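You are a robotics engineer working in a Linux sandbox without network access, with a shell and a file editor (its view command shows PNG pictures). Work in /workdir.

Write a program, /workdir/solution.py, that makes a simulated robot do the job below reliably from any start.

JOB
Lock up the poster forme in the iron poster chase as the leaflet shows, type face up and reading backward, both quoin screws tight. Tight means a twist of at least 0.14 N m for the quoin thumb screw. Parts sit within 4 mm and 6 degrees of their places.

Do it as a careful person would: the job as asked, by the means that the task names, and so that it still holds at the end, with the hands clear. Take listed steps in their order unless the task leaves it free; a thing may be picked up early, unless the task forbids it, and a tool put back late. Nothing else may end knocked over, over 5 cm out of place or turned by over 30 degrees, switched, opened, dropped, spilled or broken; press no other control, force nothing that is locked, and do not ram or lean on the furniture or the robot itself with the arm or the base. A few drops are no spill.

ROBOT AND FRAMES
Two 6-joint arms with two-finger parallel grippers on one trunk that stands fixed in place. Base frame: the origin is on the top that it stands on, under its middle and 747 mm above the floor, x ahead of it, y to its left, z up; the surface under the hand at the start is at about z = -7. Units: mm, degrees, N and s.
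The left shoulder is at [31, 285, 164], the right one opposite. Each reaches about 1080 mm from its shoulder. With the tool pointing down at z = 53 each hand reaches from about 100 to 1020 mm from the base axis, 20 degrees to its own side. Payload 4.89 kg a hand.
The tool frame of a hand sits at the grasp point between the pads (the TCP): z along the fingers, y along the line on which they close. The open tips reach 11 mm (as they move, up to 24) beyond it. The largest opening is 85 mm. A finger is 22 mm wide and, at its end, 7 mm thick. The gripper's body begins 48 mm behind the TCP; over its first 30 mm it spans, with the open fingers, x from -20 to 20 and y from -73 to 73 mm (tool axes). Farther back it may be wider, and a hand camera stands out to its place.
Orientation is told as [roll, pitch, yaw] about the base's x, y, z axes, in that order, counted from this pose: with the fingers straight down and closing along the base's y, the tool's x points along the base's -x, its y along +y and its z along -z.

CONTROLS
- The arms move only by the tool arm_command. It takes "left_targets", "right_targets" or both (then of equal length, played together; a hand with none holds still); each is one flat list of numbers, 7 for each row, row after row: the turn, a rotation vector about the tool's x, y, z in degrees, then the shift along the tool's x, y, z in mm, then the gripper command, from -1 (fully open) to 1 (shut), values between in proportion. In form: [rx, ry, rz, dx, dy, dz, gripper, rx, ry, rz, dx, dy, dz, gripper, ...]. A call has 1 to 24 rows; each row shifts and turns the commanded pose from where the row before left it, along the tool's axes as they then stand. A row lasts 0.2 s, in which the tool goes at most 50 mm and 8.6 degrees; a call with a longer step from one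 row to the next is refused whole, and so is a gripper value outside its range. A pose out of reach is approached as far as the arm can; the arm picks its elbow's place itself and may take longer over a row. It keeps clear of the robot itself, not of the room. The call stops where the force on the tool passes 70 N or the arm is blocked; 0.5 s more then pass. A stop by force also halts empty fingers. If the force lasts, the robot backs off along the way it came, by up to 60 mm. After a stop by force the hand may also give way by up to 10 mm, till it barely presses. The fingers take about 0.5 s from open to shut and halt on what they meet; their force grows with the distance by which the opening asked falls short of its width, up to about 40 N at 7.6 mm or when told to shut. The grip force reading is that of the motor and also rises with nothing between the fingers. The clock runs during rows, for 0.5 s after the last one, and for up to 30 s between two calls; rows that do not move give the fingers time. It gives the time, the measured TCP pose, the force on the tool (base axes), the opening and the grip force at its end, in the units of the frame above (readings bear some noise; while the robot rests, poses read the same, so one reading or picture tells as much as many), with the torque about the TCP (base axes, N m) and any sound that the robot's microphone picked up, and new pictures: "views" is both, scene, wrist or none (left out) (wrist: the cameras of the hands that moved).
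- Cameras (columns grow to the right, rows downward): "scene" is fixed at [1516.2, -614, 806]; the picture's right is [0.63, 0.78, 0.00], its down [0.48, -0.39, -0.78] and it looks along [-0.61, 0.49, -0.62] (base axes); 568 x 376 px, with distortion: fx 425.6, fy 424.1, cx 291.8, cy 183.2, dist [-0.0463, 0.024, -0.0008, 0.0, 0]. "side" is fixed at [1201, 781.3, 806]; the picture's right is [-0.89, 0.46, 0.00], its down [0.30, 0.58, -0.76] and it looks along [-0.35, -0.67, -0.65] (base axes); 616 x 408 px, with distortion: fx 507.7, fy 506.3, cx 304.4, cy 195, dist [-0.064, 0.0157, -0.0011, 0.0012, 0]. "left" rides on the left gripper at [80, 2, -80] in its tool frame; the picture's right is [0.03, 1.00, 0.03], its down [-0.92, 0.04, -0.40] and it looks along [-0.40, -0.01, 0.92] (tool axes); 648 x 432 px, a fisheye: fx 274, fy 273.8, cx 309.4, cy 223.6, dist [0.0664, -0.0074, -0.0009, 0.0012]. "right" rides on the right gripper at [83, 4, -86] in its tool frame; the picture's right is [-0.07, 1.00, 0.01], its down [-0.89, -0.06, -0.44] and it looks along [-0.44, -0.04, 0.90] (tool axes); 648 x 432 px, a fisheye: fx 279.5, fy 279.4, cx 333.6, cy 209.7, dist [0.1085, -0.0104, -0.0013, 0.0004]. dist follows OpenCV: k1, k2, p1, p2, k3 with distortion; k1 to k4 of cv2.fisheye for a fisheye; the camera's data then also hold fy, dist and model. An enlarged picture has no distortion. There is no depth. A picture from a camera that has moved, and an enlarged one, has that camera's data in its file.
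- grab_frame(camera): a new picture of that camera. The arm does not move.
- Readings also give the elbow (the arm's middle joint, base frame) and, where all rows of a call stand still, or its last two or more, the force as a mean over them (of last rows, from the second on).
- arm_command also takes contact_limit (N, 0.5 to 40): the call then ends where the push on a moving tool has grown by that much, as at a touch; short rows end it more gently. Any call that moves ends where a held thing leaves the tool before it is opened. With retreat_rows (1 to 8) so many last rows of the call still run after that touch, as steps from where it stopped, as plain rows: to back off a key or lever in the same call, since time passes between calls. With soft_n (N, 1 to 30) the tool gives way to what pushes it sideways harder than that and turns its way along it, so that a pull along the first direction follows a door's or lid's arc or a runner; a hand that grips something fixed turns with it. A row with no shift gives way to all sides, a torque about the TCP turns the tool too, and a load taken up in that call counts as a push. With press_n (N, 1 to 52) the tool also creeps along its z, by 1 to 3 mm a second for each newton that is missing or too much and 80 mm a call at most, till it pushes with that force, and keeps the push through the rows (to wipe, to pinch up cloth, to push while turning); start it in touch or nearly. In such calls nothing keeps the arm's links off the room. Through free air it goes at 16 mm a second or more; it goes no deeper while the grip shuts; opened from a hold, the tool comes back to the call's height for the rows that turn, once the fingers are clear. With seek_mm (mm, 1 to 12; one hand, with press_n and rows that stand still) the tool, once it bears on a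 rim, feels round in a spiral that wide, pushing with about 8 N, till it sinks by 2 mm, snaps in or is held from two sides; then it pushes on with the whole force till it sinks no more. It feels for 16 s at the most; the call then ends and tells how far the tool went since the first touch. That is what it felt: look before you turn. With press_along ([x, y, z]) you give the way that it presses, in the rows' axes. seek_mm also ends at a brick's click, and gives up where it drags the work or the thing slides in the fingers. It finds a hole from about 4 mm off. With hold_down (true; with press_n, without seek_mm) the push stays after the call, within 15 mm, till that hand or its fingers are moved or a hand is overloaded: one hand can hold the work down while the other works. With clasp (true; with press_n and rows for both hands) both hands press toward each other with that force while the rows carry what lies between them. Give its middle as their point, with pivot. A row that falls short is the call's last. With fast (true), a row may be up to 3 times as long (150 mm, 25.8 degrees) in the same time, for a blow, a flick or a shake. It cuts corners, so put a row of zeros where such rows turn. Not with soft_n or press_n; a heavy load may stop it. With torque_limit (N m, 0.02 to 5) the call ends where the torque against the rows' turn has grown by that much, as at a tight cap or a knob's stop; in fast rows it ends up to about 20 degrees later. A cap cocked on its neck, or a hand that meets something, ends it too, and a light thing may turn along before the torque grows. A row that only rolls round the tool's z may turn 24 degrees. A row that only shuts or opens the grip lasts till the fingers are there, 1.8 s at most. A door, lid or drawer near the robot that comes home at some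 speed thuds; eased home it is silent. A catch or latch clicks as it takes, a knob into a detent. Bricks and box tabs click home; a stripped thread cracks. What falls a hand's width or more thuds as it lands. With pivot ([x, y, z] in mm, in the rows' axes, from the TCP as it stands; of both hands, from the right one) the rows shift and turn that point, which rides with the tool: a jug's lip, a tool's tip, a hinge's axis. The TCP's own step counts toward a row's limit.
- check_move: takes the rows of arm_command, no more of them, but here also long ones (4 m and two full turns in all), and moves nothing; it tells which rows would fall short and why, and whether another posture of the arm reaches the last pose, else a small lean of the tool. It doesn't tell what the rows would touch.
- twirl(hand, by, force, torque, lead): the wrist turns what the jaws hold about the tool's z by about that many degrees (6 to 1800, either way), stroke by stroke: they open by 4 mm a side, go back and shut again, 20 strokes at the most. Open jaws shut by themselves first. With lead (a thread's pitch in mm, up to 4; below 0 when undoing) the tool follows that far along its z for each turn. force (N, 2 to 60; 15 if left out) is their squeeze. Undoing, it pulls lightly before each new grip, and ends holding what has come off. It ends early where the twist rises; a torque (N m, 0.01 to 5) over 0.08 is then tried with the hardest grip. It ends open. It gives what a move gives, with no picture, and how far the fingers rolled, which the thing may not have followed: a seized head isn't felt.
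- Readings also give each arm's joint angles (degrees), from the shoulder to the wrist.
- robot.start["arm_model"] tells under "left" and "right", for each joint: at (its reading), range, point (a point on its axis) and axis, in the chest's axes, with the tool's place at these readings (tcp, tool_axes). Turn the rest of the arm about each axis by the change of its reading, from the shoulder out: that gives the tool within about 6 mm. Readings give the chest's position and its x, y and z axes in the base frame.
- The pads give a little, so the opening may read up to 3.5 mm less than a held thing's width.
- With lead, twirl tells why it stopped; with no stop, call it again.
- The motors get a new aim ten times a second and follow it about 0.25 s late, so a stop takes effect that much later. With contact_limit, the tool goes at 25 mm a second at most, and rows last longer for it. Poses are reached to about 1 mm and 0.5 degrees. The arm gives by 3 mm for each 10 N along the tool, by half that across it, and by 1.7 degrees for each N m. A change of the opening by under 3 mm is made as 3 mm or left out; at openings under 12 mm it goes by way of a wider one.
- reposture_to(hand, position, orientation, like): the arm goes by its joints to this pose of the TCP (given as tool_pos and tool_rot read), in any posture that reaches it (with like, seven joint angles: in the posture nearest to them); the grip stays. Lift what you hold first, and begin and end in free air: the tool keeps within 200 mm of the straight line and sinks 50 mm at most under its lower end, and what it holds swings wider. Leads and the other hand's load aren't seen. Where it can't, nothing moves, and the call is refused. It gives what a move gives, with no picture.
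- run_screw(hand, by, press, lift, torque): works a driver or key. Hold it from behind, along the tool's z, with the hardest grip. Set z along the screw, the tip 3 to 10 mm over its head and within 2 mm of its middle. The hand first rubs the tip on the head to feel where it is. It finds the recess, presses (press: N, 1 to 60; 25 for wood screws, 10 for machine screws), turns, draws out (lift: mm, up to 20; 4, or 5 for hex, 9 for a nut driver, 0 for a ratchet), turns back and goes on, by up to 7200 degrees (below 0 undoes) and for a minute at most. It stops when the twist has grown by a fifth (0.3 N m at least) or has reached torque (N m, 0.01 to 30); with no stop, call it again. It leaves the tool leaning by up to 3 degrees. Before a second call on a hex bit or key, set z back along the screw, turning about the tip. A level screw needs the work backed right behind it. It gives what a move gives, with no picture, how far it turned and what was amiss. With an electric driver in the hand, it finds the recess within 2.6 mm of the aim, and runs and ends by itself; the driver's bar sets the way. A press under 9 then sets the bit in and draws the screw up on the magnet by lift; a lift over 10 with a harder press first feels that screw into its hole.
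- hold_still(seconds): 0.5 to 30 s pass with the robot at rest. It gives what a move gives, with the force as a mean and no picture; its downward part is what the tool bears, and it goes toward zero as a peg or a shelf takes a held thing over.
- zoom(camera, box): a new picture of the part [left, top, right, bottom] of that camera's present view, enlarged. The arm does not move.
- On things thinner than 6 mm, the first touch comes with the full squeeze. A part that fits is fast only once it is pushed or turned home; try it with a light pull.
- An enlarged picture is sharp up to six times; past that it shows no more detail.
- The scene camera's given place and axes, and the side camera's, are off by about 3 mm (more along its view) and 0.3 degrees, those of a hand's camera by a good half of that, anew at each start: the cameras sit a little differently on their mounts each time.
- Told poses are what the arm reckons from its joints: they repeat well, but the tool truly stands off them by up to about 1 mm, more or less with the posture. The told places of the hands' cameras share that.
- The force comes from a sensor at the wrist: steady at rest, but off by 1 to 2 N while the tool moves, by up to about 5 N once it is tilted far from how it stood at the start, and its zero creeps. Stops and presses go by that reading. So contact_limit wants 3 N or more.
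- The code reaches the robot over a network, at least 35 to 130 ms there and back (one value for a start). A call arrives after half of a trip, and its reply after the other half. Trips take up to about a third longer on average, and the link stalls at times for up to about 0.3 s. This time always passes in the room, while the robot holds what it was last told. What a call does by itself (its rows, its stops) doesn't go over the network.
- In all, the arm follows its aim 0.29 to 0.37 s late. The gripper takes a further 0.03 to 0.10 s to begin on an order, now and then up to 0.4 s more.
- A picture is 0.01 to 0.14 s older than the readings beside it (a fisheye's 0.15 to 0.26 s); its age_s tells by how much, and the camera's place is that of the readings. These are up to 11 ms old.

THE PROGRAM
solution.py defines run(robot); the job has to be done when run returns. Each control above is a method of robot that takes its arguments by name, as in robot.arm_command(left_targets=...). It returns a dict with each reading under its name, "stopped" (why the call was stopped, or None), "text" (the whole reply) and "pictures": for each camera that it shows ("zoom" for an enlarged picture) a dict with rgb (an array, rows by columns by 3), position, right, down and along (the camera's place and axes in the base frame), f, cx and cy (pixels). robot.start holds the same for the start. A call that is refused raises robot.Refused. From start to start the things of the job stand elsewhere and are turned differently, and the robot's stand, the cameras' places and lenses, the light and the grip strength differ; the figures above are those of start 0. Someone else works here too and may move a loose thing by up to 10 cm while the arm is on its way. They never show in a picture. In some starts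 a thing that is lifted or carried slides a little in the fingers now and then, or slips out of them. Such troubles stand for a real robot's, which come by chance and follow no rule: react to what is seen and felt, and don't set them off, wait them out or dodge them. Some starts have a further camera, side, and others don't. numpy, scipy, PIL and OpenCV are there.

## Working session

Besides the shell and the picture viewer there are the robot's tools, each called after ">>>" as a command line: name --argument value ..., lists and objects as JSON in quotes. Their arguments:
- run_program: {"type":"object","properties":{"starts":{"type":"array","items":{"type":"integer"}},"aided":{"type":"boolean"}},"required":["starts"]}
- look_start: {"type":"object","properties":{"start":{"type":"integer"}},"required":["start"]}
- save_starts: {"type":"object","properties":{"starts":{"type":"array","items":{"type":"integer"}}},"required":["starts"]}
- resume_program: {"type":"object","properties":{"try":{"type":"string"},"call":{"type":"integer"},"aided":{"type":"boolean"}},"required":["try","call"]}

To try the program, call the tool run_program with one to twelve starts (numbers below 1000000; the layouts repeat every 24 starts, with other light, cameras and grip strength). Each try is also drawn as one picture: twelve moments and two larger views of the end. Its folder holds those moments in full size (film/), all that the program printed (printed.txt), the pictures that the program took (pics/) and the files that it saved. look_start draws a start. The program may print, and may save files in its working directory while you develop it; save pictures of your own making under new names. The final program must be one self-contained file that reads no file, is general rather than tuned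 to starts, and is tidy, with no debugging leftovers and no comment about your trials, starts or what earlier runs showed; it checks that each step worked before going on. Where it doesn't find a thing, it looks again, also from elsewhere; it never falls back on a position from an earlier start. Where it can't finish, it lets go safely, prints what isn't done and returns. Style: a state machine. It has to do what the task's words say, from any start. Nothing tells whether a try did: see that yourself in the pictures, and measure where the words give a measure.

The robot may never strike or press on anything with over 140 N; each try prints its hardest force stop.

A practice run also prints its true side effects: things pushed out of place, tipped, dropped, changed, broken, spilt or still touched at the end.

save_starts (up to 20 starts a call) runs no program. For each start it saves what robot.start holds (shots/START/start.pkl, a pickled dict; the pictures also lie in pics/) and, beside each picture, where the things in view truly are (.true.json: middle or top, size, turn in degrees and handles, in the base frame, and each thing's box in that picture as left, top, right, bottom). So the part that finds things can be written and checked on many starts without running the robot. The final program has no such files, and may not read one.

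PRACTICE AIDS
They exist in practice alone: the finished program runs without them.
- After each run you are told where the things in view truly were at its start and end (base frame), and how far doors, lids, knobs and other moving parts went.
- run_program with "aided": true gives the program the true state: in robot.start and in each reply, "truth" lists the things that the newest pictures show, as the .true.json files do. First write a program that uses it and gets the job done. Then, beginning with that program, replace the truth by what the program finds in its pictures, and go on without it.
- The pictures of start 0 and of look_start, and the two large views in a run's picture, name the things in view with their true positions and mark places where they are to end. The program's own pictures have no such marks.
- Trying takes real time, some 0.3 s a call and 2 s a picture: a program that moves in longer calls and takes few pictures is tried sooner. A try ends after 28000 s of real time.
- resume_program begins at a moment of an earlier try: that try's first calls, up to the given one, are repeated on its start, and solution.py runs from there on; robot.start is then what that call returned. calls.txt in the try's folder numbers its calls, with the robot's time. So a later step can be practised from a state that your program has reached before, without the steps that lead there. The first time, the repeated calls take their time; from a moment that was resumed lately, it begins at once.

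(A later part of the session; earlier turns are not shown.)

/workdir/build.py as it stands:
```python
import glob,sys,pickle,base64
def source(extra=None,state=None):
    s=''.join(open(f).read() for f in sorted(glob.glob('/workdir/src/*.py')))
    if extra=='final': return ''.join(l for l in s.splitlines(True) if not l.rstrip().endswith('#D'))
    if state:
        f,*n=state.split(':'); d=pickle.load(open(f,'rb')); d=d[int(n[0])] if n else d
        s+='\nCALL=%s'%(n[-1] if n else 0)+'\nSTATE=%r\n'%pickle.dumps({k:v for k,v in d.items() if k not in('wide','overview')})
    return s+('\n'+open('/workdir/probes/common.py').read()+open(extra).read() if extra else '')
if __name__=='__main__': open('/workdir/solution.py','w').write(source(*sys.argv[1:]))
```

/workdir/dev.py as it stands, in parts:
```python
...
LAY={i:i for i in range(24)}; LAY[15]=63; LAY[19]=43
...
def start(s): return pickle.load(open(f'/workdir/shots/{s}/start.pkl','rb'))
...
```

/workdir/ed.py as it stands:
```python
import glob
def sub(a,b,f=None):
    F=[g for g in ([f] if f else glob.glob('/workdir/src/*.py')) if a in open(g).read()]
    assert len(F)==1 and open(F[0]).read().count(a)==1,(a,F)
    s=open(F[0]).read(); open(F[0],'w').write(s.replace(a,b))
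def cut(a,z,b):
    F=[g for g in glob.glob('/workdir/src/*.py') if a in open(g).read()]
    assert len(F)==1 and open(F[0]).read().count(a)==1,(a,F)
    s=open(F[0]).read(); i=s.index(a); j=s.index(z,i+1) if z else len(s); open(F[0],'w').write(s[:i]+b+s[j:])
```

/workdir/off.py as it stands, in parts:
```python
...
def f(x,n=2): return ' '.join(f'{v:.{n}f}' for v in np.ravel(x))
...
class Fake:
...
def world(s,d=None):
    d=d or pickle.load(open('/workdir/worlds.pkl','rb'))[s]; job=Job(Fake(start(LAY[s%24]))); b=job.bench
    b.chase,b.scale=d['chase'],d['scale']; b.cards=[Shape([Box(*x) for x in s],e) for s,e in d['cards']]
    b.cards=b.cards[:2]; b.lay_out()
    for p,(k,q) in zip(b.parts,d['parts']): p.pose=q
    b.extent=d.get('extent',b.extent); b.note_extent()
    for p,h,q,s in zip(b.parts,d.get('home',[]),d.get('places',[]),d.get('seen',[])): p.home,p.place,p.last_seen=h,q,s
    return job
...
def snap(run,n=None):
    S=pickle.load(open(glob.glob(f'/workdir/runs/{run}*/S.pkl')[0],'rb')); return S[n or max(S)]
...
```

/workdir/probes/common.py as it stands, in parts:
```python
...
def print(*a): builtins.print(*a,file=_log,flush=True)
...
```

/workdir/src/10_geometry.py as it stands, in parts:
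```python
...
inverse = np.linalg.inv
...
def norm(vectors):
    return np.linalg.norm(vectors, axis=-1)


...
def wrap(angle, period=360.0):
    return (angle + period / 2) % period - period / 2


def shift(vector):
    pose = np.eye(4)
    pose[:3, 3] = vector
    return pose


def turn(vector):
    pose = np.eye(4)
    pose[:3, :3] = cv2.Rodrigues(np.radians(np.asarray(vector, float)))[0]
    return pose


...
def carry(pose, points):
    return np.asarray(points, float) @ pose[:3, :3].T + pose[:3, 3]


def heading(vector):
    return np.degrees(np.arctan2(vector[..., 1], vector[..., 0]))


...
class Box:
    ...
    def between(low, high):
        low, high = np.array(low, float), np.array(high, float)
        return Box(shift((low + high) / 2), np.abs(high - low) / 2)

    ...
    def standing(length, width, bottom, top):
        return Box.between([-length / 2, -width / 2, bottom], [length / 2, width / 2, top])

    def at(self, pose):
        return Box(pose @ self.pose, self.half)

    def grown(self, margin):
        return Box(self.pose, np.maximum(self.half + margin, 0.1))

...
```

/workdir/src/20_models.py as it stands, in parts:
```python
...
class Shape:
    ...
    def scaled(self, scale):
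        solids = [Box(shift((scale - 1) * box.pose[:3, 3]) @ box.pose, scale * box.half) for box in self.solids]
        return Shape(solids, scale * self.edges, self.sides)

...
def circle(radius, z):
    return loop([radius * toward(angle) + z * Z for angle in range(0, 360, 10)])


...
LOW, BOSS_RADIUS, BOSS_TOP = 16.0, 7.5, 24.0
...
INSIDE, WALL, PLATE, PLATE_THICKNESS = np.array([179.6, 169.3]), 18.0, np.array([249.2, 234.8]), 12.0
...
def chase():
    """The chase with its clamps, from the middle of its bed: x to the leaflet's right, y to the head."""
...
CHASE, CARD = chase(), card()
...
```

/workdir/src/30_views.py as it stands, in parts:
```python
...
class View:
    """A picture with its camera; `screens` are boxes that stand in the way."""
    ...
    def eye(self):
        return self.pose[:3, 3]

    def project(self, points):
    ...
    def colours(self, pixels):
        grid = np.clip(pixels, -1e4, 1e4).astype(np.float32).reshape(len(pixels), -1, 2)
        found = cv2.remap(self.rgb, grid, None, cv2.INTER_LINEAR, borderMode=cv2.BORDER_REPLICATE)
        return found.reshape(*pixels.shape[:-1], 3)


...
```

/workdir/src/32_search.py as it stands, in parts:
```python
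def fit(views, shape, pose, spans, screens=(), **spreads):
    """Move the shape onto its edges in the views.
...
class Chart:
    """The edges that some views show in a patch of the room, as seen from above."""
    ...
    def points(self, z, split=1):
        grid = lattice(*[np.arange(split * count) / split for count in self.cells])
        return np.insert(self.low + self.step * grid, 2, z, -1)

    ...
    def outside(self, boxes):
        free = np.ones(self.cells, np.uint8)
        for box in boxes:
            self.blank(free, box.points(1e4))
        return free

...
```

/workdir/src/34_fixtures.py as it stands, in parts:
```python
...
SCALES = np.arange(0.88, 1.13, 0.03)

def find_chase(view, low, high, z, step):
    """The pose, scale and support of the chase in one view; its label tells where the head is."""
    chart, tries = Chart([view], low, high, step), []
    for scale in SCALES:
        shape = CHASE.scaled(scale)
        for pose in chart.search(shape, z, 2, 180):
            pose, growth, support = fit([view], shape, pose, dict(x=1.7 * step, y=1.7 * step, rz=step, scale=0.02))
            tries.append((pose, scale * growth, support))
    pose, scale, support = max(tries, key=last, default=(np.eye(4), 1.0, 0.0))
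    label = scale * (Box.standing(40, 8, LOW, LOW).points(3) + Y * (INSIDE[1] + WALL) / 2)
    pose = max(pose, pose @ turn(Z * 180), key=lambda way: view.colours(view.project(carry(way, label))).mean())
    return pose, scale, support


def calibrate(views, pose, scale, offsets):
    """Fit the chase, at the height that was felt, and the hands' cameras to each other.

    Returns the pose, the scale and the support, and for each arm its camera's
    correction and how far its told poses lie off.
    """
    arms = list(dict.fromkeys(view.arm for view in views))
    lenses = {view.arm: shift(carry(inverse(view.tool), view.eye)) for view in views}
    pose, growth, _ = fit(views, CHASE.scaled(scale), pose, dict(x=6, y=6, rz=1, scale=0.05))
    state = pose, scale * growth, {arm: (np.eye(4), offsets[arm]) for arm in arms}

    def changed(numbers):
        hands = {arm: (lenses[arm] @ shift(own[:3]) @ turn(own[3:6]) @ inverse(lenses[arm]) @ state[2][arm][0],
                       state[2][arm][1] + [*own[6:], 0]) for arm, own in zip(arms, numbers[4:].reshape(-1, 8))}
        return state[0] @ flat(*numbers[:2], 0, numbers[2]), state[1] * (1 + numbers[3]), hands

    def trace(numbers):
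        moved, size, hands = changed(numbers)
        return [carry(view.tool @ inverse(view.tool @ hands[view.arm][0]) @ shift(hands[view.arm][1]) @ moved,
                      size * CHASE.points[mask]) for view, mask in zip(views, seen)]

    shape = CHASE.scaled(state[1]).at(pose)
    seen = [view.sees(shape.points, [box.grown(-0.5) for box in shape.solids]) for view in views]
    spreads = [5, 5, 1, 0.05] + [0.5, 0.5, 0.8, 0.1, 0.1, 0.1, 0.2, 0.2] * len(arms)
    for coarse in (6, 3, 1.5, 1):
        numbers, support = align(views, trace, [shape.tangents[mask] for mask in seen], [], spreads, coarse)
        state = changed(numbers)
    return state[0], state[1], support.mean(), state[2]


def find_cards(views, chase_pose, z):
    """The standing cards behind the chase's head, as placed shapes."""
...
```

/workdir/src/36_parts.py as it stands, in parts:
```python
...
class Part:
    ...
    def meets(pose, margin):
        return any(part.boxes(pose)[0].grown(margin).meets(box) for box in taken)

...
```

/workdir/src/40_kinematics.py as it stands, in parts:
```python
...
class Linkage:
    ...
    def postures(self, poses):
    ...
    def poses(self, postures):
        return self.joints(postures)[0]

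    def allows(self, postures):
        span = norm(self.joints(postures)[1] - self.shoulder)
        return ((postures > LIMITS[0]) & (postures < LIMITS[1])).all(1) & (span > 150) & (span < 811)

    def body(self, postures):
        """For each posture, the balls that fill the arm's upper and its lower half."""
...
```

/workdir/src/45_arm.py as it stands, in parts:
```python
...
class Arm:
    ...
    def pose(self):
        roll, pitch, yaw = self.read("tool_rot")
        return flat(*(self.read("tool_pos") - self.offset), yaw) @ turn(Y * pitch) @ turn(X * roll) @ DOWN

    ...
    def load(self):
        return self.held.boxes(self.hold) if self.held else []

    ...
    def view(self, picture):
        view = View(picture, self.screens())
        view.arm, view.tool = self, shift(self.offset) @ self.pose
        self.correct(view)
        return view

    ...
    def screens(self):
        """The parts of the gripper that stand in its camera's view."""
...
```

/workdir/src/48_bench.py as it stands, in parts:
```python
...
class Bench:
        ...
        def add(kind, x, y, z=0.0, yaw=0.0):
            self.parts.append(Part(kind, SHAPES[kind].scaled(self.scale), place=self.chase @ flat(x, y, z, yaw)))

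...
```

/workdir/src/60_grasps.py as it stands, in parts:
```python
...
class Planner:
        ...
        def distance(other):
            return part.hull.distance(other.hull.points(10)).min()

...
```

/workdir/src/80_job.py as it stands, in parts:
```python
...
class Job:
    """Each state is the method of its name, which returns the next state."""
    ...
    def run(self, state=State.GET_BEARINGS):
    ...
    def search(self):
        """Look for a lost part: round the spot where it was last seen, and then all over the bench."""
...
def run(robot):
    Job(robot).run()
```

```bash
cd /workdir && export OMP_NUM_THREADS=1 OPENBLAS_NUM_THREADS=1 && cat src/45_arm.py | head -114; cat > cardlib.py <<'EOF'
from off import *
import off
def wide(run):
    d=glob.glob(f'runs/{run}')[0]; s=int(d.split('start')[1]); V=[]; seen=set()
    job=Job(Fake(start(LAY[s%24])))
    for p in sorted(glob.glob(d+'/pics/*.png')):
        n,cam=os.path.basename(p)[:-4].split('_')
        if n=='000' or cam=='zoom' or cam in seen or int(n)>14: continue
        seen.add(cam); v=View(load(p)); v.cam=cam
        for a in job.rig.arms:
            if a.name==cam:
                T=v.told@inverse(a.mount); v.screens=[b.at(T@inverse(a.pose)) for b in a.screens()]
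        V.append(v)
    return V
def overlay(V,shapes,W=648):
    ims=[]
    for v in V:
        im=cv2.resize(v.rgb[...,::-1].astype('u1'),None,fx=2,fy=2)
        for sh,c in shapes:
            for p in v.project(sh.points): cv2.circle(im,tuple(np.int32(np.clip(2*p+.5,-1e4,1e4))),2,c,-1)
        ims.append(cv2.resize(im,(W,W*2//3),interpolation=cv2.INTER_AREA))
    ims+=[0*ims[0]]*(len(ims)%2)
    return np.vstack([np.hstack(ims[i:i+2]) for i in range(0,len(ims),2)])
EOF
cat > t.py <<'EOF'
from cardlib import *
V=wide('034_start149')
T,k,s=find_chase(V[0],(100,-800),(1200,800),7,5); print(T[:3,3],k,s)
z=T[2,3]-12*k
W=world(5).bench; print([ (c.solids[1].pose[:3,3],heading(c.solids[1].pose[:,0]),c.solids[1].half[1]/210) for c in W.cards],W.chase[:3,3])
region = Box.between([-520, 80, -100], [520, 460, 100]).at(T)
corners = region.grown(240).points(1e4)
chart=Chart(V, corners.min(0), corners.max(0), 8)
C=find_cards(V,T,z)
feet=[f_.grown([-15,-15,3]) for f_ in [CHASE.solids[-1].at(T),C[0].solids[1]]]
allowed = (region.distance(chart.points(z)) < 0) & chart.outside([foot.grown(30) for foot in feet])
for sc in np.arange(0.9,1.11,0.025):
    print(round(sc,3),[f([*p[:2,3],heading(p[:,0])],0)+('x' if any(CARD.solids[1].grown([-25, -25, 0]).at(p).meets(foot) for foot in feet) else '') for p in chart.search(CARD.scaled(sc),z,6,allowed=allowed)])
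cv2.imwrite('v/a.png',overlay(V,[(c,(0,0,255)) for c in C]+[(c,(255,0,0)) for c in W.cards]))
EOF
python t.py
```

```text
# ----------------------------------------------------------------------------
# One arm of the robot
# ----------------------------------------------------------------------------
class Setback(Exception):
    """A step did not work; the weight tells how much of the job's patience that uses up."""

    def __init__(self, message, weight=1.0):
        super().__init__(message)
        self.weight = weight


class Arm:
    def __init__(self, robot, name, readings):
        self.robot, self.name, self.readings = robot, name, readings
        self.linkage = Linkage(1 if name == "left" else -1)
        self.asked = WIDE
        self.held, self.hold, self.gripped = None, None, 0.0
        self.correction, self.offset = np.eye(4), np.zeros(3)
        self.lens = View(robot.start["pictures"][name])
        self.mount = inverse(self.pose) @ self.lens.told

    def read(self, what):
        return np.array(self.readings[f"{self.name}_{what}"], float)

    @property
    def pose(self):
        roll, pitch, yaw = self.read("tool_rot")
        return flat(*(self.read("tool_pos") - self.offset), yaw) @ turn(Y * pitch) @ turn(X * roll) @ DOWN

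    @property
    def posture(self):
        return self.linkage.postures(self.pose)[0]

    @property
    def opening(self):
        return float(self.read("opening"))

    @property
    def force(self):
        return self.read("contact_force")

    @property
    def load(self):
        return self.held.boxes(self.hold) if self.held else []

    def balls(self, posture):
        upper, lower = self.linkage.body(posture[None])
        load = [np.insert(box.points(30), 3, 0, 1) for box in self.load]
        hand = placed_balls(self.linkage.poses(posture), np.vstack([hand_balls(WIDE), *load]))
        return np.hstack([upper[:, ::2], lower[:, ::2], hand])[0]

    def call(self, control, **arguments):
        try:
            reply = getattr(self.robot, control)(**arguments)
        except self.robot.Refused as refusal:
            raise Setback(f"{control} was refused: {refusal}") from None
        self.readings.update(reply)
        return reply

    def play(self, poses, **options):
        """Send the tool through the poses, one for each row. Returns why it was stopped, if it was."""
        rows = [[*turn_between(one, other), *(inverse(one) @ other)[:3, 3], 1 - 2 * self.asked / WIDE]
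                for one, other in zip([self.pose, *poses], poses)]
        for index in range(0, len(rows), 24):
            targets = {f"{self.name}_targets": np.ravel(rows[index:index + 24]).tolist()}
            stopped = self.call("arm_command", **targets, **options)["stopped"]
            if self.held and self.opening < self.gripped - 3.5:
                part, self.held = self.held, None
                part.pose = self.pose @ self.hold
                part.forget()
                raise Setback(f"the {part.name} has slipped out of the jaws")
            if stopped:
                return stopped
        return None

    def straight(self, goal, stride=12.0, **options):
        start = self.pose
        way, spin = goal[:3, 3] - start[:3, 3], turn_between(start, goal)
        count = int(max(norm(way) / stride, norm(spin) / min(stride, 7))) + 1
        shares = np.arange(1, count + 1) / count
        return self.play([shift(share * way) @ start @ turn(share * spin) for share in shares], **options)

    def slide(self, way, stride=12.0, **options):
        return self.straight(shift(way) @ self.pose, stride, **options)

    def feel(self, way, force=3.0, stride=2.5):
        """Move gently; tells whether the tool met something."""
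        return bool(self.slide(way, stride, contact_limit=force))

    def feel_to(self, goal, force=3.0, stride=2.5):
        """Move gently to where a pose is; tells whether the tool was held up on the way."""
        self.feel((goal - self.pose)[:3, 3], force, stride)
        return norm((goal - self.pose)[:3, 3]) > 3

    def settle(self, goal, tolerance=0.4):
        for _ in range(3):
            if norm(goal[:3, 3] - self.pose[:3, 3]) < tolerance and norm(turn_between(self.pose, goal)) < 0.4:
                break
            if self.straight(goal):
                raise Setback(f"the {self.name} hand was held up")

    def travel(self, postures):
        poses = self.linkage.poses(postures)
        costs = [max(norm(other[:3, 3] - one[:3, 3]) / 42, norm(turn_between(one, other)) / 7.5, 1e-6)
                 for one, other in zip(poses, poses[1:])]
        progress = np.cumsum([0, *costs])
        pace = np.cumsum([0.5, *np.ones(int(progress[-1])), 0.5])
        rows = np.column_stack([np.interp(pace / pace[-1] * progress[-1], progress, column) for column in postures.T])
        return self.play(self.linkage.poses(rows))

    def grip(self, opening):
        self.asked = float(np.clip(opening, 0, WIDE))
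        self.play([self.pose] * 2)

[776.  26.   7.] 0.9148347127302421 0.8005827
[(array([554.8, 267.3,  -0.3]), np.float64(-0.47990319060305137), np.float64(0.9518797163985234)), (array([ 548.8, -167.7,   -0.3]), np.float64(178.13622512446815), np.float64(0.9516030228162708))] [781.6  25.9   9.5]
card 0.72 0.43
card 0.42 0.41
0.9 ['975 -403 -91', '1167 -403 0', '1167 -323 0', '975 -267 88', '647 -395 3', '351 -387 3x']
0.925 ['975 -403 -91', '1167 -387 179', '1167 -323 0', '975 -259 91', '807 -387 176', '831 -259 88']
0.95 ['967 -395 -91', '1167 -379 179', '1167 -315 0', '655 -379 0', '815 -379 179', '351 -371 0x']
0.975 ['1167 -371 180', '975 -371 0', '1167 -307 0', '959 -403 -89', '815 -379 177', '655 -371 -3']
1.0 ['1167 -371 180', '975 -379 0', '1167 -307 0', '823 -363 180', '351 -355 -3x', '279 -379 -89']
1.025 ['951 -379 -89', '1167 -363 -179', '1167 -299 0', '1255 -395 -92', '831 -363 179', '287 -371 -89']
1.05 ['951 -371 -92', '1167 -355 -179', '1167 -291 0', '287 -371 -89', '943 -59 89x', '839 -355 -3']
1.075 ['1167 -355 179', '943 -371 -89', '1167 -283 0', '943 -67 92x', '839 -347 -2', '295 -363 -89']
1.1 ['1167 -347 180', '1167 -291 0', '951 -347 0', '935 -91 90x', '823 -347 0', '1167 -227 0']
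```

View /workdir/v/a.png

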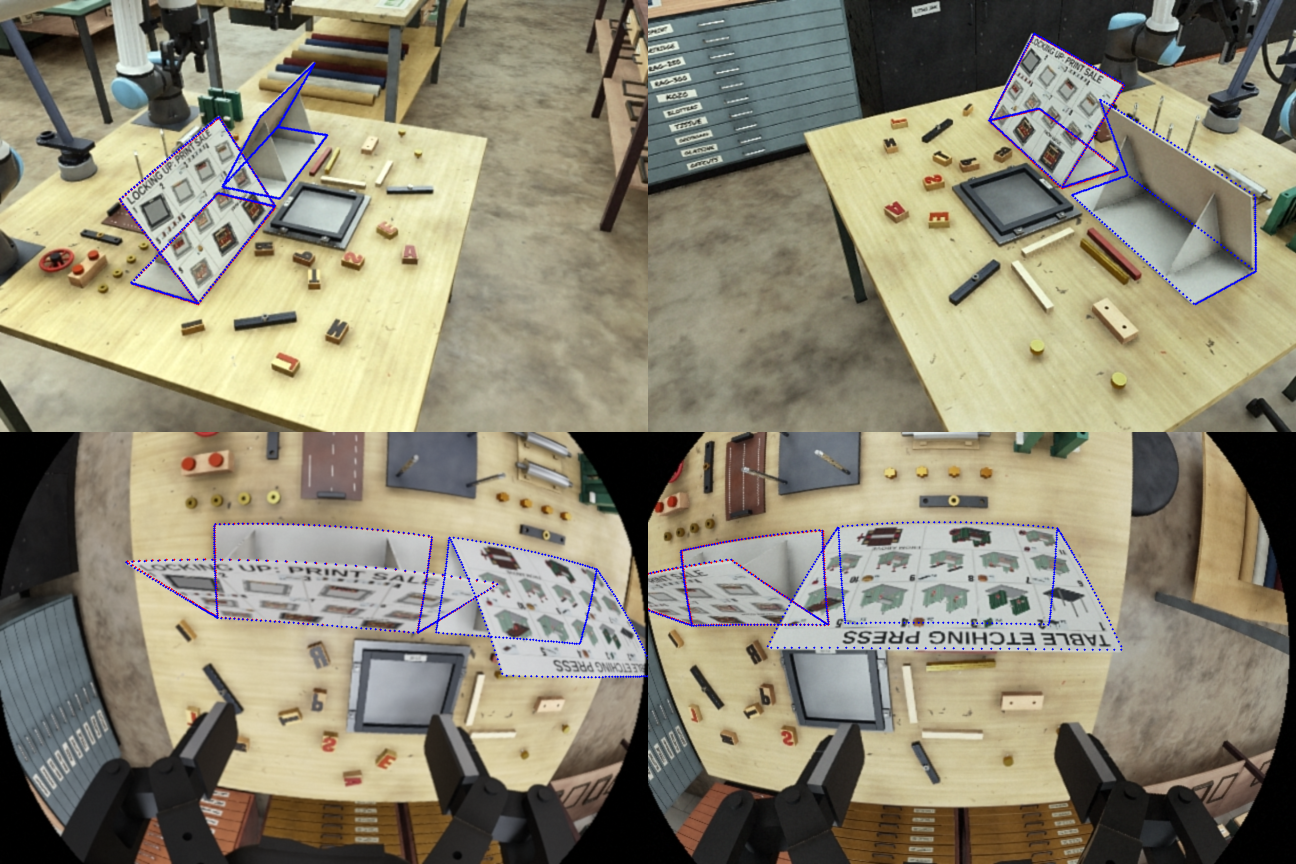

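```bash
cd /workdir && export OMP_NUM_THREADS=1 OPENBLAS_NUM_THREADS=1 && cat > e.py <<'EOF'
from ed import *
cut('def find_chase(','def calibrate(','''def find_chase(view, low, high, z, step):
    """The pose, scale and support of the chase in one view; its white label tells which wall is the head."""
    def best_fit(guesses):
        spans = dict(x=1.7 * step, y=1.7 * step, rz=step, scale=0.02)
        fits = [(scale, *fit([view], CHASE.scaled(scale), pose, spans)) for pose, scale in guesses]
        scale, pose, growth, support = max(fits, key=last, default=(1.0, np.eye(4), 1.0, 0.0))
        return pose, scale * growth, support

    chart = Chart([view], low, high, step)
    found, size, _ = best_fit((pose, scale) for scale in SCALES for pose in chart.search(CHASE.scaled(scale), z, 2, 180))
    labels = [size * Box.standing(40, 8, LOW, LOW).at(shift(Y * (depth + WALL) / 2)).points(2) for depth in INSIDE[::-1]]
    ways = [found @ turn(Z * spin) for spin in range(0, 360, 90)]
    whiteness = [view.colours(view.project(carry(way, label))).mean() for way, label in zip(ways, 2 * labels)]
    print('label',f(whiteness,0))#D
    return best_fit((ways[np.argmax(whiteness)], scale) for scale in SCALES)


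''')
EOF
python e.py; cat > t.py <<'EOF'
from cardlib import *
import io,contextlib
from multiprocessing import Pool
cv2.setNumThreads(1)
R=[os.path.basename(d) for d in sorted(glob.glob('runs/0*')) if d[5:8] in('016','025','026','027','029','034')]
def one(run):
    s=int(run.split('start')[1]); W=world(s%24).bench; out=[]
    for v in wide(run):
        o=io.StringIO()
        with contextlib.redirect_stdout(o): T,k,sup=find_chase(v,(100,-800),(1200,800),7,5)
        w=sorted(map(float,o.getvalue().split()[1:]))
        e=norm((T-W.chase)[:2,3]); a=wrap(heading(T[:,0])-heading(W.chase[:,0]),360)
        out.append(f'{v.cam[:2]} {sup:.2f} w{w[-1]-w[-2]:.0f}'+('' if e<14 and abs(a)<3 and abs(k-W.scale)<.035 else f' BAD({e:.0f},{a:.0f},{k-W.scale:.2f})'))
    return run[4:]+' '+' | '.join(out)
with Pool(2) as P:
    for r in P.imap(one,R): print(r,flush=True)
EOF
time python t.py
```

```text
start11 
start13 
start14 
start18 
start22 
start23 
start3 
start43 
start6 
start63 
start8 
start9 
start1 sc 0.85 w95 | si 0.87 w118 | ri 0.88 w118 | le 0.89 w92
start3 sc 0.80 w117 | si 0.87 w110 | ri 0.90 w117 | le 0.61 w78
start6 sc 0.85 w120 | si 0.90 w101 | ri 0.88 w106 | le 0.69 w131
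start9 sc 0.89 w100 | si 0.87 w104 | ri 0.89 w131 | le 0.88 w124
start72 sc 0.84 w121 | si 0.89 w101 | ri 0.83 w99 | le 0.57 w28 BAD(17,0,-0.14)
start74 sc 0.84 w96 | si 0.82 w128 | ri 0.88 w118 | le 0.52 w53 BAD(680,136,-0.09)
start75 sc 0.81 w136 | si 0.89 w114 | ri 0.88 w115 | le 0.54 w25 BAD(524,-0,0.15)
start76 sc 0.83 w128 | si 0.90 w101 | ri 0.85 w93 | le 0.90 w90
start77 sc 0.86 w123 | si 0.89 w119 | ri 0.83 w136 | le 0.65 w109 BAD(55,-0,0.01)
start78 sc 0.86 w134 | si 0.87 w100 | ri 0.89 w130 | le 0.48 w62 BAD(567,-179,0.01)
start79 sc 0.85 w138 | si 0.89 w119 | ri 0.87 w111 | le 0.48 w101
start80 sc 0.85 w92 | si 0.83 w107 BAD(16,-0,-0.00) | ri 0.90 w113 | le 0.76 w116
start83 sc 0.87 w91 BAD(19,0,0.00) | si 0.88 w117 | ri 0.88 w107 | le 0.53 w110
start84 sc 0.89 w95 | si 0.86 w98 | ri 0.86 w116 | le 0.58 w1 BAD(698,90,-0.02)
start85 sc 0.82 w114 | si 0.86 w121 | ri 0.93 w115 | le 0.61 w132
start86 sc 0.84 w106 | si 0.90 w120 | ri 0.85 w108 | le 0.55 w113
start106 sc 0.81 w113 | si 0.82 w101 | ri 0.89 w102 | le 0.66 w14
start111 sc 0.91 w102 | si 0.89 w135 | ri 0.77 w43 BAD(4,1,0.06) | le 0.50 w0 BAD(241,179,0.17)
start112 sc 0.90 w134 | si 0.89 w139 | ri 0.87 w117 | le 0.91 w115
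start113 sc 0.84 w110 | si 0.86 w126 | ri 0.85 w92 | le 0.61 w103 BAD(7,-1,-0.10)
start114 sc 0.88 w110 BAD(18,0,-0.00) | si 0.90 w107 BAD(19,-0,0.00) | ri 0.83 w123 BAD(17,-0,-0.00) | le 0.88 w61 BAD(20,-0,-0.00)
start115 sc 0.84 w137 | si 0.86 w116 BAD(17,0,-0.01) | ri 0.92 w117 | le 0.59 w75 BAD(28,0,0.01)
start116 sc 0.90 w121 | si 0.85 w88 | ri 0.84 w102 | le 0.59 w123 BAD(48,1,0.02)
start117 sc 0.92 w96 | si 0.88 w106 | ri 0.83 w138 | le 0.56 w28 BAD(712,-0,0.08)
start118 sc 0.89 w111 | si 0.89 w141 | ri 0.85 w124 | le 0.63 w127
start119 sc 0.83 w134 | si 0.90 w113 | ri 0.88 w126 | le 0.63 w0 BAD(569,-90,0.09)
start96 sc 0.82 w119 | si 0.92 w130 | ri 0.84 w107 | le 0.85 w113
start99 sc 0.83 w102 | si 0.91 w112 | ri 0.92 w102 | le 0.54 w41 BAD(517,-0,0.13)
start120 sc 0.82 w115 | si 0.82 w115 | ri 0.82 w104 | le 0.54 w88 BAD(73,-0,-0.00)
start125 sc 0.86 w97 | si 0.85 w141 | ri 0.85 w123 | le 0.65 w103 BAD(46,-0,0.01)
start126 sc 0.87 w104 | si 0.85 w108 BAD(15,0,-0.01) | ri 0.89 w114 | le 0.92 w88
start127 sc 0.85 w120 | si 0.89 w112 | ri 0.90 w118 | le 0.54 w5 BAD(489,-5,0.04)
start128 sc 0.88 w118 | si 0.83 w132 BAD(14,-0,-0.01) | ri 0.80 w116 | le 0.81 w97
start131 sc 0.83 w83 BAD(17,-0,0.00) | si 0.88 w127 | ri 0.84 w87 | le 0.52 w107 BAD(6,-1,-0.08)
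start133 sc 0.82 w108 BAD(22,1,0.01) | si 0.78 w14 BAD(18,-90,-0.01) | ri 0.91 w129 BAD(15,-0,-0.01) | le 0.55 w18 BAD(515,-0,0.04)
start134 sc 0.88 w118 | si 0.88 w142 | ri 0.89 w130 | le 0.57 w3 BAD(488,91,-0.09)
start136 sc 0.87 w113 | si 0.91 w100 | ri 0.88 w107 | le 0.87 w103
start141 sc 0.83 w122 BAD(15,0,-0.01) | si 0.83 w73 | ri 0.86 w130 | le 0.54 w19
start142 sc 0.91 w116 | si 0.85 w131 | ri 0.86 w119 | le 0.59 w108 BAD(56,-1,0.00)
start143 sc 0.90 w87 | si 0.88 w144 | ri 0.87 w131 | le 0.91 w113
start144 sc 0.87 w128 | si 0.92 w120 | ri 0.84 w98 | le 0.58 w48 BAD(713,37,-0.17)
start145 sc 0.87 w123 | si 0.91 w112 | ri 0.85 w107 | le 0.71 w99
start146 sc 0.85 w133 | si 0.87 w103 | ri 0.80 w96 | le 0.59 w68
start147 sc 0.85 w107 | si 0.89 w107 | ri 0.93 w88 | le 0.51 w3 BAD(152,90,0.08)
start148 sc 0.79 w109 | si 0.86 w121 | ri 0.89 w111 | le 0.49 w31 BAD(513,-1,0.01)
start149 sc 0.85 w69 | si 0.90 w110 | ri 0.90 w103 | le 0.67 w105
start155 sc 0.82 w136 | si 0.90 w106 | ri 0.88 w116 | le 0.49 w3 BAD(473,-90,-0.12)
start158 sc 0.82 w136 | si 0.89 w96 | ri 0.85 w113 | le 0.73 w81
start162 sc 0.81 w117 BAD(19,-0,0.00) | si 0.85 w125 BAD(19,0,0.00) | ri 0.79 w116 BAD(20,-0,-0.01) | le 0.72 w81 BAD(22,0,-0.00)
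start164 sc 0.83 w92 | si 0.87 w101 | ri 0.83 w114 | le 0.65 w142
start165 sc 0.88 w119 | si 0.87 w146 | ri 0.88 w126 | le 0.84 w102
start167 sc 0.90 w118 | si 0.86 w127 | ri 0.90 w104 | le 0.59 w114
real	1m19.765s
user	2m33.986s
sys	0m2.879s
```

```bash
cd /workdir && cat src/40_kinematics.py; sed -n '315,319p' runs/034_start145/calls2.txt | cut -c1-400; sed -n '917,923p' runs/034_start164/calls2.txt | cut -c1-400; cat probes/common.py 2>/dev/null | head -70; ls probes
```

```text
# ----------------------------------------------------------------------------
# The arms' geometry. A posture is [swing of the arm, reach of its wrist,
# height of the TCP, outward tilt, sideways lean and roll of the tool].
# ----------------------------------------------------------------------------
DOWN = turn(Y * 180)
WIDE = 85.2
FINGER_WIDTH, FINGER_THICKNESS, TIP_THICKNESS, TIP_LENGTH = 22.0, 12.5, 7.0, 4.5
UPPER_ARM, FOREARM, WRIST_ASIDE, WRIST_AHEAD, TOOL_LENGTH = 425.0, 392.0, 134.0, 100.0, 242.0
FOREARM_RADII = [41] * 19 + [57, 57, 57, 52, 46]
LIMITS = np.array([[-80, 60, -30, -50, -55, -170], [80, 815, 650, 70, 55, 170]])
EFFORT = np.array([12.0, 1.0, 1.0, 5.0, 5.0, 2.0])
PARKED = np.array([-2.0, 250.0, 420.0, 0.0, 0.0, 0.0])
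TRUNK = Box.standing(130, 130, 0, 700)
BASES = [Box.standing(200, 200, -15, 100).at(shift([60, y, 0])) for y in (-420, 420)]


def tip_reach(opening):
    """How far the finger tips stand beyond the TCP."""
    return 57.15 * np.sqrt(1 - (opening / 114.3 - 0.1028) ** 2) - 32.85


def fingers(opening):
    """The ends of both fingers as boxes in the tool's frame."""
    tip, x = tip_reach(opening), FINGER_WIDTH / 2
    return [Box.between([-x, side * opening / 2, tip - top], [x, side * (opening / 2 + thickness), tip - bottom])
            for side in (-1, 1)
            for thickness, bottom, top in ((TIP_THICKNESS, 0, TIP_LENGTH), (FINGER_THICKNESS, TIP_LENGTH, 38))]


def hand_balls(opening):
    """The gripper above its fingers, with its camera, as rows of centre and radius in the tool's frame."""
    knuckle = opening / 2 + 18
    return np.array([[0, -knuckle, -38, 20], [0, knuckle, -38, 20], [0, -52, -66, 23], [0, 52, -66, 23],
                     [0, 0, -88, 42], [0, 0, -125, 45], [0, 0, -165, 45], [0, 0, -205, 42],
                     [84, 2, -100, 30], [50, 0, -125, 25], [-48, 0, -85, 28]], float)


def awkwardness(postures):
    """A far roll counts a little; an outward swing counts more, for it turns the shoulder toward other work."""
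    return np.abs(postures[:, 5]) / 30 + 2 * np.maximum(-6 - postures[:, 0], 0)


def gaps(balls, others):
    """For each set of balls, its least distance from the other balls."""
    apart = cdist(balls[..., :3].reshape(-1, 3), others[:, :3]) - others[:, 3]
    return (apart.min(1).reshape(balls.shape[:2]) - balls[..., 3]).min(1)


class Linkage:
    """Relates the postures of one arm, its tool's poses and the room that it takes up."""

    def __init__(self, side):
        self.inward = np.array([1, -side, 1])
        self.shoulder = np.array([60.0, 420.0 * side, 164.0])

    def axes(self, swing):
        cos, sin = np.cos(swing)[:, None], np.sin(swing)[:, None]
        return (cos * X + sin * Y) * self.inward, (cos * Y - sin * X) * self.inward

    def postures(self, poses):
        poses = np.reshape(poses, (-1, 4, 4))
        tool_x, tool_z = poses[:, :3, 0], poses[:, :3, 2]
        wrist = poses[:, :3, 3] - TOOL_LENGTH * tool_z - self.shoulder
        swing = np.radians(heading(wrist * self.inward)) - np.arcsin(np.minimum(WRIST_ASIDE / norm(wrist[:, :2]), 1))
        out, aside = self.axes(swing)
        tilt = np.arctan2((tool_z * out).sum(1), -tool_z[:, 2])
        lean = np.arcsin(np.clip((tool_z * aside).sum(1), -1, 1))
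        back = -np.cos(tilt)[:, None] * out - np.sin(tilt)[:, None] * Z
        roll = np.arctan2((np.cross(tool_z, back) * tool_x).sum(1), (back * tool_x).sum(1))
        reach = (wrist * out).sum(1) - WRIST_AHEAD * np.cos(tilt)
        return np.column_stack([np.degrees(swing), reach, poses[:, 2, 3], *np.degrees([tilt, lean, roll])])

    def joints(self, postures):
        """The tool's poses, and for each the first wrist joint and the arm's two level axes."""
        postures = np.reshape(postures, (-1, 6))
        out, aside = self.axes(np.radians(postures[:, 0]))
        tilt, lean, roll = np.radians(postures[:, 3:]).T[..., None]
        ahead = np.cos(tilt) * out + np.sin(tilt) * Z
        tool_z = np.cos(lean) * (np.sin(tilt) * out - np.cos(tilt) * Z) + np.sin(lean) * aside
        tool_x = -np.cos(roll) * ahead - np.sin(roll) * np.cross(tool_z, ahead)
        onward = WRIST_ASIDE * aside + WRIST_AHEAD * ahead + TOOL_LENGTH * tool_z
        wrist = self.shoulder + postures[:, 1:2] * out
        wrist[:, 2] = postures[:, 2] - onward[:, 2]
        poses = np.tile(np.eye(4), (len(postures), 1, 1))
        poses[:, :3] = np.stack([tool_x, np.cross(tool_z, tool_x), tool_z, wrist + onward], -1)
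        return poses, wrist, out, aside

    def poses(self, postures):
        return self.joints(postures)[0]

    def allows(self, postures):
        span = norm(self.joints(postures)[1] - self.shoulder)
        return ((postures > LIMITS[0]) & (postures < LIMITS[1])).all(1) & (span > 150) & (span < 811)

    def body(self, postures):
        """For each posture, the balls that fill the arm's upper and its lower half."""
        poses, wrist, out, aside = self.joints(postures)
        span = norm(wrist - self.shoulder)
        rise = np.arcsin((wrist[:, 2] - self.shoulder[2]) / span)
        rise += np.arccos(np.clip((span ** 2 + UPPER_ARM ** 2 - FOREARM ** 2) / (2 * span * UPPER_ARM), -1, 1))
        elbow = self.shoulder + UPPER_ARM * (np.cos(rise)[:, None] * out + np.sin(rise)[:, None] * Z)
        shoulder = np.broadcast_to(self.shoulder, wrist.shape)

        def rod(start, end, radius, count):
            return np.insert(np.linspace(start, end, count, axis=1), 3, radius, -1)

        upper = [rod(shoulder - 120 * Z, shoulder, 65, 3), rod(shoulder + 70 * aside, shoulder + 155 * aside, 60, 3),
                 rod(shoulder + 138 * aside, elbow + 138 * aside, 54, 12),
                 rod(elbow + 25 * aside, elbow + 147 * aside, 56, 6)]
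        second, third = wrist + WRIST_ASIDE * aside, poses[:, :3, 3] - TOOL_LENGTH * poses[:, :3, 2]
        lower = [rod(elbow + 7 * aside, wrist + 7 * aside, FOREARM_RADII, 24), rod(wrist - 20 * aside, second, 43, 6),
                 rod(1.3 * second - 0.3 * third, third, 45, 5)]
        return np.hstack(upper), np.hstack(lower)


def placed_balls(poses, balls):
    centres = balls[:, :3] @ poses[:, :3, :3].transpose(0, 2, 1) + poses[:, None, :3, 3]
    return np.dstack([centres, np.broadcast_to(balls[:, 3], centres.shape[:2])])


@dataclass
class Space:
    """What one arm has to keep clear of: tall boxes, low boxes, the bench's top and the other arm."""
    linkage: Linkage
    tall: list
    low: list
    floor: float
    other: np.ndarray

    def arm_room(self, postures, opening=WIDE):
        """The least clearance of the arm and the gripper's body in each posture."""
        postures = np.reshape(postures, (-1, 6))
        possible, room = self.linkage.allows(postures), np.full(len(postures), -1e3)
        if possible.any():
            upper, lower = self.linkage.body(postures[possible])
            hand = placed_balls(self.linkage.poses(postures[possible]), hand_balls(opening))
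            whole = np.hstack([upper[:, 8:], lower, hand])
            own = norm(hand[:, :, None, :3] - upper[:, None, :16, :3]) - hand[:, :, None, 3] - upper[:, None, :16, 3]
            rooms = [own.min((1, 2)) - 8, gaps(whole[:, ::2], self.other) - 30,
                     (hand[..., 2] - hand[..., 3]).min(1) - self.floor]
            rooms += [(box.distance(whole[..., :3]) - whole[..., 3]).min(1) for box in self.tall]
            rooms += [(box.distance(hand[..., :3]) - hand[..., 3]).min(1) + 4 for box in self.low]
            room[possible] = np.min(rooms, 0)
        return room

    def tip_room(self, poses, boxes, spacing=11):
        """The least clearance, in each pose of the tool, of boxes that ride with it."""
        poses = np.reshape(poses, (-1, 4, 4))
        local = np.vstack([box.points(spacing) for box in boxes])
        points = placed_balls(poses, np.insert(local, 3, 0, 1))[..., :3]
        room = np.minimum(points[..., 2].min(1) - self.floor, 30)
        for box in (*self.tall, *self.low):
            near = box.distance(poses[:, :3, 3]) < norm(local).max() + 30
            if near.any():
                room[near] = np.minimum(room[near], box.distance(points[near]).min(1))
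        return room

    def own_room(self, postures, boxes):
        """The least clearance, in each posture, of boxes that ride with the tool from the arm's upper half."""
        balls = np.insert(np.vstack([box.points(25) for box in boxes]), 3, 0, 1)
        points, upper = placed_balls(self.linkage.poses(postures), balls), self.linkage.body(postures)[0]
        return (norm(points[:, :, None, :3] - upper[:, None, :12, :3]) - upper[:, None, :12, 3]).min((1, 2)) - 10

    def route(self, start, goal, opening, load, effort):
        """Postures that lead from one posture to another with room to spare, or None."""
        def room(postures):
            tips = self.tip_room(self.linkage.poses(postures), [*fingers(opening), *load])
            own = self.own_room(postures, load or fingers(opening)[::2])
            return np.column_stack([self.arm_room(postures, opening), tips, own])

        def leg(one, other):
            return np.linspace(one, other, int(norm((other - one) * EFFORT) / 12) + 2)

        wanted = np.minimum(room(np.array([start, goal])).min(0) - 1.5 * effort, np.array([18, 10, 20]) / effort ** 0.5)
        stops = [start, goal]
        for end, roll, (pull, lift) in itertools.product(
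                (start, goal), (start[5], goal[5]), ((0, 0), (6, 25), (30, 70), (-70, 40), (90, 180), (190, 330))):
            stops.append([*(end[:5] + [0, -pull, lift, 0, 0]), roll])
        chance = np.random.default_rng()
        for spread in np.linspace(0.2, 1.5, 30 * effort):
            stop = start + chance.random() * (goal - start) + spread * chance.normal(size=6) * [12, 110, 0, 6, 0, 30]
            stops.append(stop + [0, 0, spread * 250 * chance.random(), 0, 0, 0])
        for end, spread in itertools.product((start, goal), np.linspace(20, 130, 70 * (effort - 1))):
            stops.append(end + spread * (chance.normal(size=6) / EFFORT + [0, 0, 0.7, 0, 0, 0]))
        stops = np.array(stops)
        stops = stops[(room(stops) >= wanted).all(1)]
        costs, checked = (cdist(stops * EFFORT, stops * EFFORT) + 40) ** effort, set()
        for _ in range(300 * effort):
            before = dijkstra(costs, indices=0, return_predecessors=True)[1]
            if before[1] < 0:
                break
            chain = [(before[1], 1)]
            while chain[0][0]:
                chain.insert(0, (before[chain[0][0]], chain[0][0]))
            for one, other in chain:
                if (one, other) not in checked and (room(leg(stops[one], stops[other])) < wanted).any():
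                    costs[one, other] = costs[other, one] = np.inf
                    break
                checked.add((one, other))
            else:
                return np.vstack([leg(stops[one], stops[other]) for one, other in chain])
        return None


376 right arm_command 760.1 -231.8 81.3 P 4 612 81 0 0 -82 F 0.3 0.9 1.3 o 60.1 
378 right arm_command 884.8 -216.2 54.9 P 5 740 55 -0 0 -49 F 0.0 1.3 0.5 o 85.3 
379 right arm_command 884.7 -216.3 55.2 P 5 739 55 -0 0 -49 F 0.3 1.3 0.4 o 85.3 
381 right arm_command 883.9 -215.7 45.8 P 5 737 46 0 -0 -48 F -0.3 0.4 1.4 o 69.9 
382 right arm_command 885.0 -214.9 45.9 P 5 742 46 -0 -0 -48 F -0.2 0.6 1.5 o 69.9 
import pickle,time
def pack(v): return dict(picture={**v.picture,'rgb':cv2.imencode('.png',v.picture['rgb'])[1]},tool=v.tool,pose=v.pose,screens=[(b.pose,b.half) for b in v.screens])
def f(x,n=1): return ' '.join(f'{v:.{n}f}' for v in np.ravel(x))
def snapshot(job):
    b=job.bench
    return dict(chase=b.chase,scale=b.scale,cards=[([(x.pose,x.half) for x in c.solids],c.edges) for c in b.cards],parts=[(p.kind,p.pose) for p in b.parts],arms=[(a.correction,a.offset) for a in job.rig.arms],home=[p.home for p in b.parts],extent=b.extent,places=[p.place for p in b.parts],seen=[p.last_seen for p in b.parts])
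def restore(job,d):
    b=job.bench; b.chase,b.scale=d['chase'],d['scale']; b.cards=[Shape([Box(*x) for x in s],e) for s,e in d['cards']]
    b.cards=b.cards[:2]; b.lay_out()
    for p,(k,q) in zip(b.parts,d['parts']): p.pose=q
    b.extent=d.get('extent',b.extent); b.note_extent()
    for p,h,q,s in zip(b.parts,d.get('home',[]),d.get('places',[]),d.get('seen',[])): p.home,p.place,p.last_seen=h,q,s
    for a,(c,o) in zip(job.rig.arms,d['arms']): a.correction,a.offset=c,o
import builtins,traceback
_log=open('log.txt','w') if __name__!='solution' else None
def print(*a): builtins.print(*a,file=_log,flush=True)
say=builtins.print
def run(robot):
    try: main(robot)
    except Exception as e:
        print(traceback.format_exc()); say('EXC',repr(e)[:150])
if 'STATE' in globals():
    _init=Job.__init__
    def _resumed(self,robot):
        pics={}
        for c in ('scene','left','right'): pics.update(robot.grab_frame(camera=c)['pictures'])
        robot.start={**robot.hold_still(seconds=0.5),'pictures':pics}; _init(self,robot); _n[0]=CALL+4
    Job.__init__=_resumed
_S={}; _n=[0]
def note(job,state):
    if job.bench.parts: _S[_n[0]]=snapshot(job); pickle.dump(_S,open('S.pkl','wb'))
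    if state.name not in('CHOOSE','DELIVER','FETCH'): print(f'[{_n[0]}]',state.name,job.part and job.part.kind,'t',job.rig.arms[0].readings['t'])
_call=Arm.call
def _counted(self,control,**a):
    _n[0]+=1; r=_call(self,control,**a)
    x=' '.join(l for l in r['text'].split('\n') if not l.startswith(('left_','right_','chest','t:','left j','right j','hardest','stops so')))
    if 'leant' in x or r['stopped'] and 'contact' not in r['stopped'] and 'as was asked' not in r['stopped']: print('  !!',_n[0],x[:200])
    if control not in('zoom','grab_frame'): builtins.print(_n[0],self.name,control,f(self.pose[:3,3]),'P',f(self.posture,0),'F',f(self.force),'o',self.opening,x,file=_log2,flush=True)
    return r
_log2=open('calls2.txt','w') if _log else None
def dump(tag,view,part,*rest):
    with open('dump.pkl','ab') as o: pickle.dump((tag,_n[0],{**pack(view),'picture':{**view.picture,'rgb':cv2.imencode('.jpg',view.picture['rgb'],[1,97,cv2.IMWRITE_JPEG_SAMPLING_FACTOR,cv2.IMWRITE_JPEG_SAMPLING_FACTOR_444])[1]}},part.kind,*rest),o)
Arm.call=_counted
common.py
full.py
gather.py
lean.py
open.py
p1.py
perch.py
screw.py
short.py
```

```bash
cd /workdir && export OMP_NUM_THREADS=1 OPENBLAS_NUM_THREADS=1 && cat > t_lean.py <<'EOF'
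from off import *
import re
rows=[]
for d in sorted(glob.glob('runs/02[6-9]*')+glob.glob('runs/03[4-9]*')+glob.glob('runs/0[4-9]*')):
    if not os.path.exists(d+'/S.pkl') or not os.path.exists(d+'/calls2.txt'): continue
    s=int(d.split('start')[1]); S=snap(d[5:]); job=world(s,S); b=job.bench; A={a.name:a for a in job.rig.arms}
    faces=[c.solids[0] for c in b.cards]; L=[]
    for l in open(d+'/calls2.txt'):
        w=l.split(); a=A[w[1]]; P=np.array(w[7:13],float); T=a.linkage.poses(P)[0]; T[:3,3]=np.array(w[3:6],float); P=a.linkage.postures(T)
        if not a.linkage.allows(P)[0]: continue
        lo=a.linkage.body(P)[1][0]
        D=np.array([x.distance(lo[:,:3])-lo[:,3] for x in faces]); c,i=np.unravel_index(D.argmin(),D.shape)
        leaf=faces[c].pose[:3,2]@b.chase[:3,1]>0
        m=re.search(r'(\w+) leant on something, up to (\d+)',l)
        L.append((int(w[0]),a.name,leaf,i,D.min(),int(m[2]) if m else 0,m[1] if m else '',carry(inverse(faces[c].pose),lo[i,:3])[1]/faces[c].half[1]))
    out=[]
    for leaf in (True,False):
        K=[(x,y) for x,y in zip(L,L[1:]) if y[2]==leaf]
        free=[y[4] for x,y in K if not y[5]]; hit=[y for x,y in K if y[5] and (y[4]<=x[4] or not x[5])]
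        c=[x for x in faces if (x.pose[:3,2]@b.chase[:3,1]>0)==leaf]
        top=f(c[0].points(1e4)[:,2].max()-b.top,0) if c else '-'
        out.append(f"{'leaf' if leaf else 'other'} top {top} free {min(free,default=99):.0f} "+' '.join(f'[{y[0]}{y[1][0]} b{y[3]} d{y[4]:.0f} {y[5]}N y{y[7]:.1f}]' for y in sorted(hit,key=lambda y:-y[4])[:2]))
    print(d[5:8],s,s%24,' | '.join(out))
EOF
python t_lean.py
```

```text
026 72 0 leaf top 273 free 24  | other top 273 free 7 
026 74 2 leaf top 255 free 26  | other top 254 free 7 [603l b19 d-1 6N y1.0] [604l b19 d-2 7N y1.0]
026 75 3 leaf top 258 free 23  | other top 259 free 2 [816l b14 d44 40N y1.3]
026 76 4 leaf top 271 free 17  | other top 274 free 6 
026 77 5 leaf top 254 free 22  | other top 253 free 5 
026 78 6 leaf top 279 free 28  | other top 280 free -0 [638l b20 d-3 27N y0.8] [630l b20 d-3 27N y0.8]
026 79 7 leaf top 262 free 27  | other top 267 free 7 
026 80 8 leaf top 278 free 20  | other top 277 free -1 
026 83 11 leaf top 275 free 197  | other top 273 free 18 
026 84 12 leaf top 267 free 27  | other top 268 free 0 [702l b19 d-0 5N y0.6] [703l b19 d-0 6N y0.6]
026 85 13 leaf top 274 free 28  | other top 275 free 4 
026 86 14 leaf top - free 99  | other top 279 free 9 [375r b30 d48 76N y-0.6] [373r b30 d44 79N y-0.6]
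027 106 10 leaf top 250 free 17  | other top 250 free 7 
027 111 15 leaf top 254 free 9  | other top 253 free 8 [9l b34 d372 12N y1.1] [607l b31 d41 20N y1.4]
027 112 16 leaf top 250 free 25  | other top 252 free 9 
027 113 17 leaf top 264 free 13  | other top 262 free 6 
027 114 18 leaf top 276 free 16  | other top 276 free 4 
027 115 19 leaf top 265 free 12  | other top 265 free 2 
027 116 20 leaf top 262 free 19  | other top 263 free 7 
027 118 22 leaf top 249 free 19  | other top 250 free 9 
027 119 23 leaf top 271 free 62  | other top 269 free 13 
027 96 0 leaf top 277 free 12  | other top 275 free 6 
027 99 3 leaf top 257 free 22  | other top 256 free 8 
028 99 3 leaf top 257 free 54  | other top 256 free 17 
029 120 0 leaf top 274 free 19  | other top 275 free 9 
029 125 5 leaf top 254 free 11  | other top 253 free 6 
029 126 6 leaf top 280 free 30  | other top 279 free 0 
029 127 7 leaf top 269 free 11  | other top 267 free 5 
029 128 8 leaf top 280 free 17  | other top 281 free 4 
029 131 11 leaf top 275 free 14  | other top 278 free 1 
029 133 13 leaf top 276 free 20  | other top 275 free 7 
029 134 14 leaf top 280 free 17  | other top 282 free 8 
029 136 16 leaf top 248 free 20  | other top 248 free 10 
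029 141 21 leaf top 281 free 20  | other top 272 free 7 
029 142 22 leaf top 252 free 16  | other top 247 free 3 
029 143 23 leaf top 269 free 24  | other top 270 free 7 
034 144 0 leaf top 274 free 12  | other top 274 free 6 
034 145 1 leaf top 270 free 17  | other top 267 free 7 [317l b6 d20 14N y1.3]
034 146 2 leaf top 255 free 23  | other top 255 free 7 
034 147 3 leaf top 258 free 22  | other top 254 free 2 [312r b30 d13 22N y-1.2] [313r b30 d13 22N y-1.2]
034 148 4 leaf top 276 free 22  | other top 274 free 6 
034 155 11 leaf top 275 free 14  | other top 274 free 6 
034 158 14 leaf top 282 free 18  | other top 283 free 2 
034 162 18 leaf top 275 free 10  | other top 275 free 6 
034 164 20 leaf top 263 free 14 [918r b2 d21 10N y0.3] [919r b2 d21 5N y0.3] | other top 263 free 6 
034 165 21 leaf top 277 free 14  | other top 276 free 5 
034 167 23 leaf top 269 free 16  | other top 271 free 3 
```

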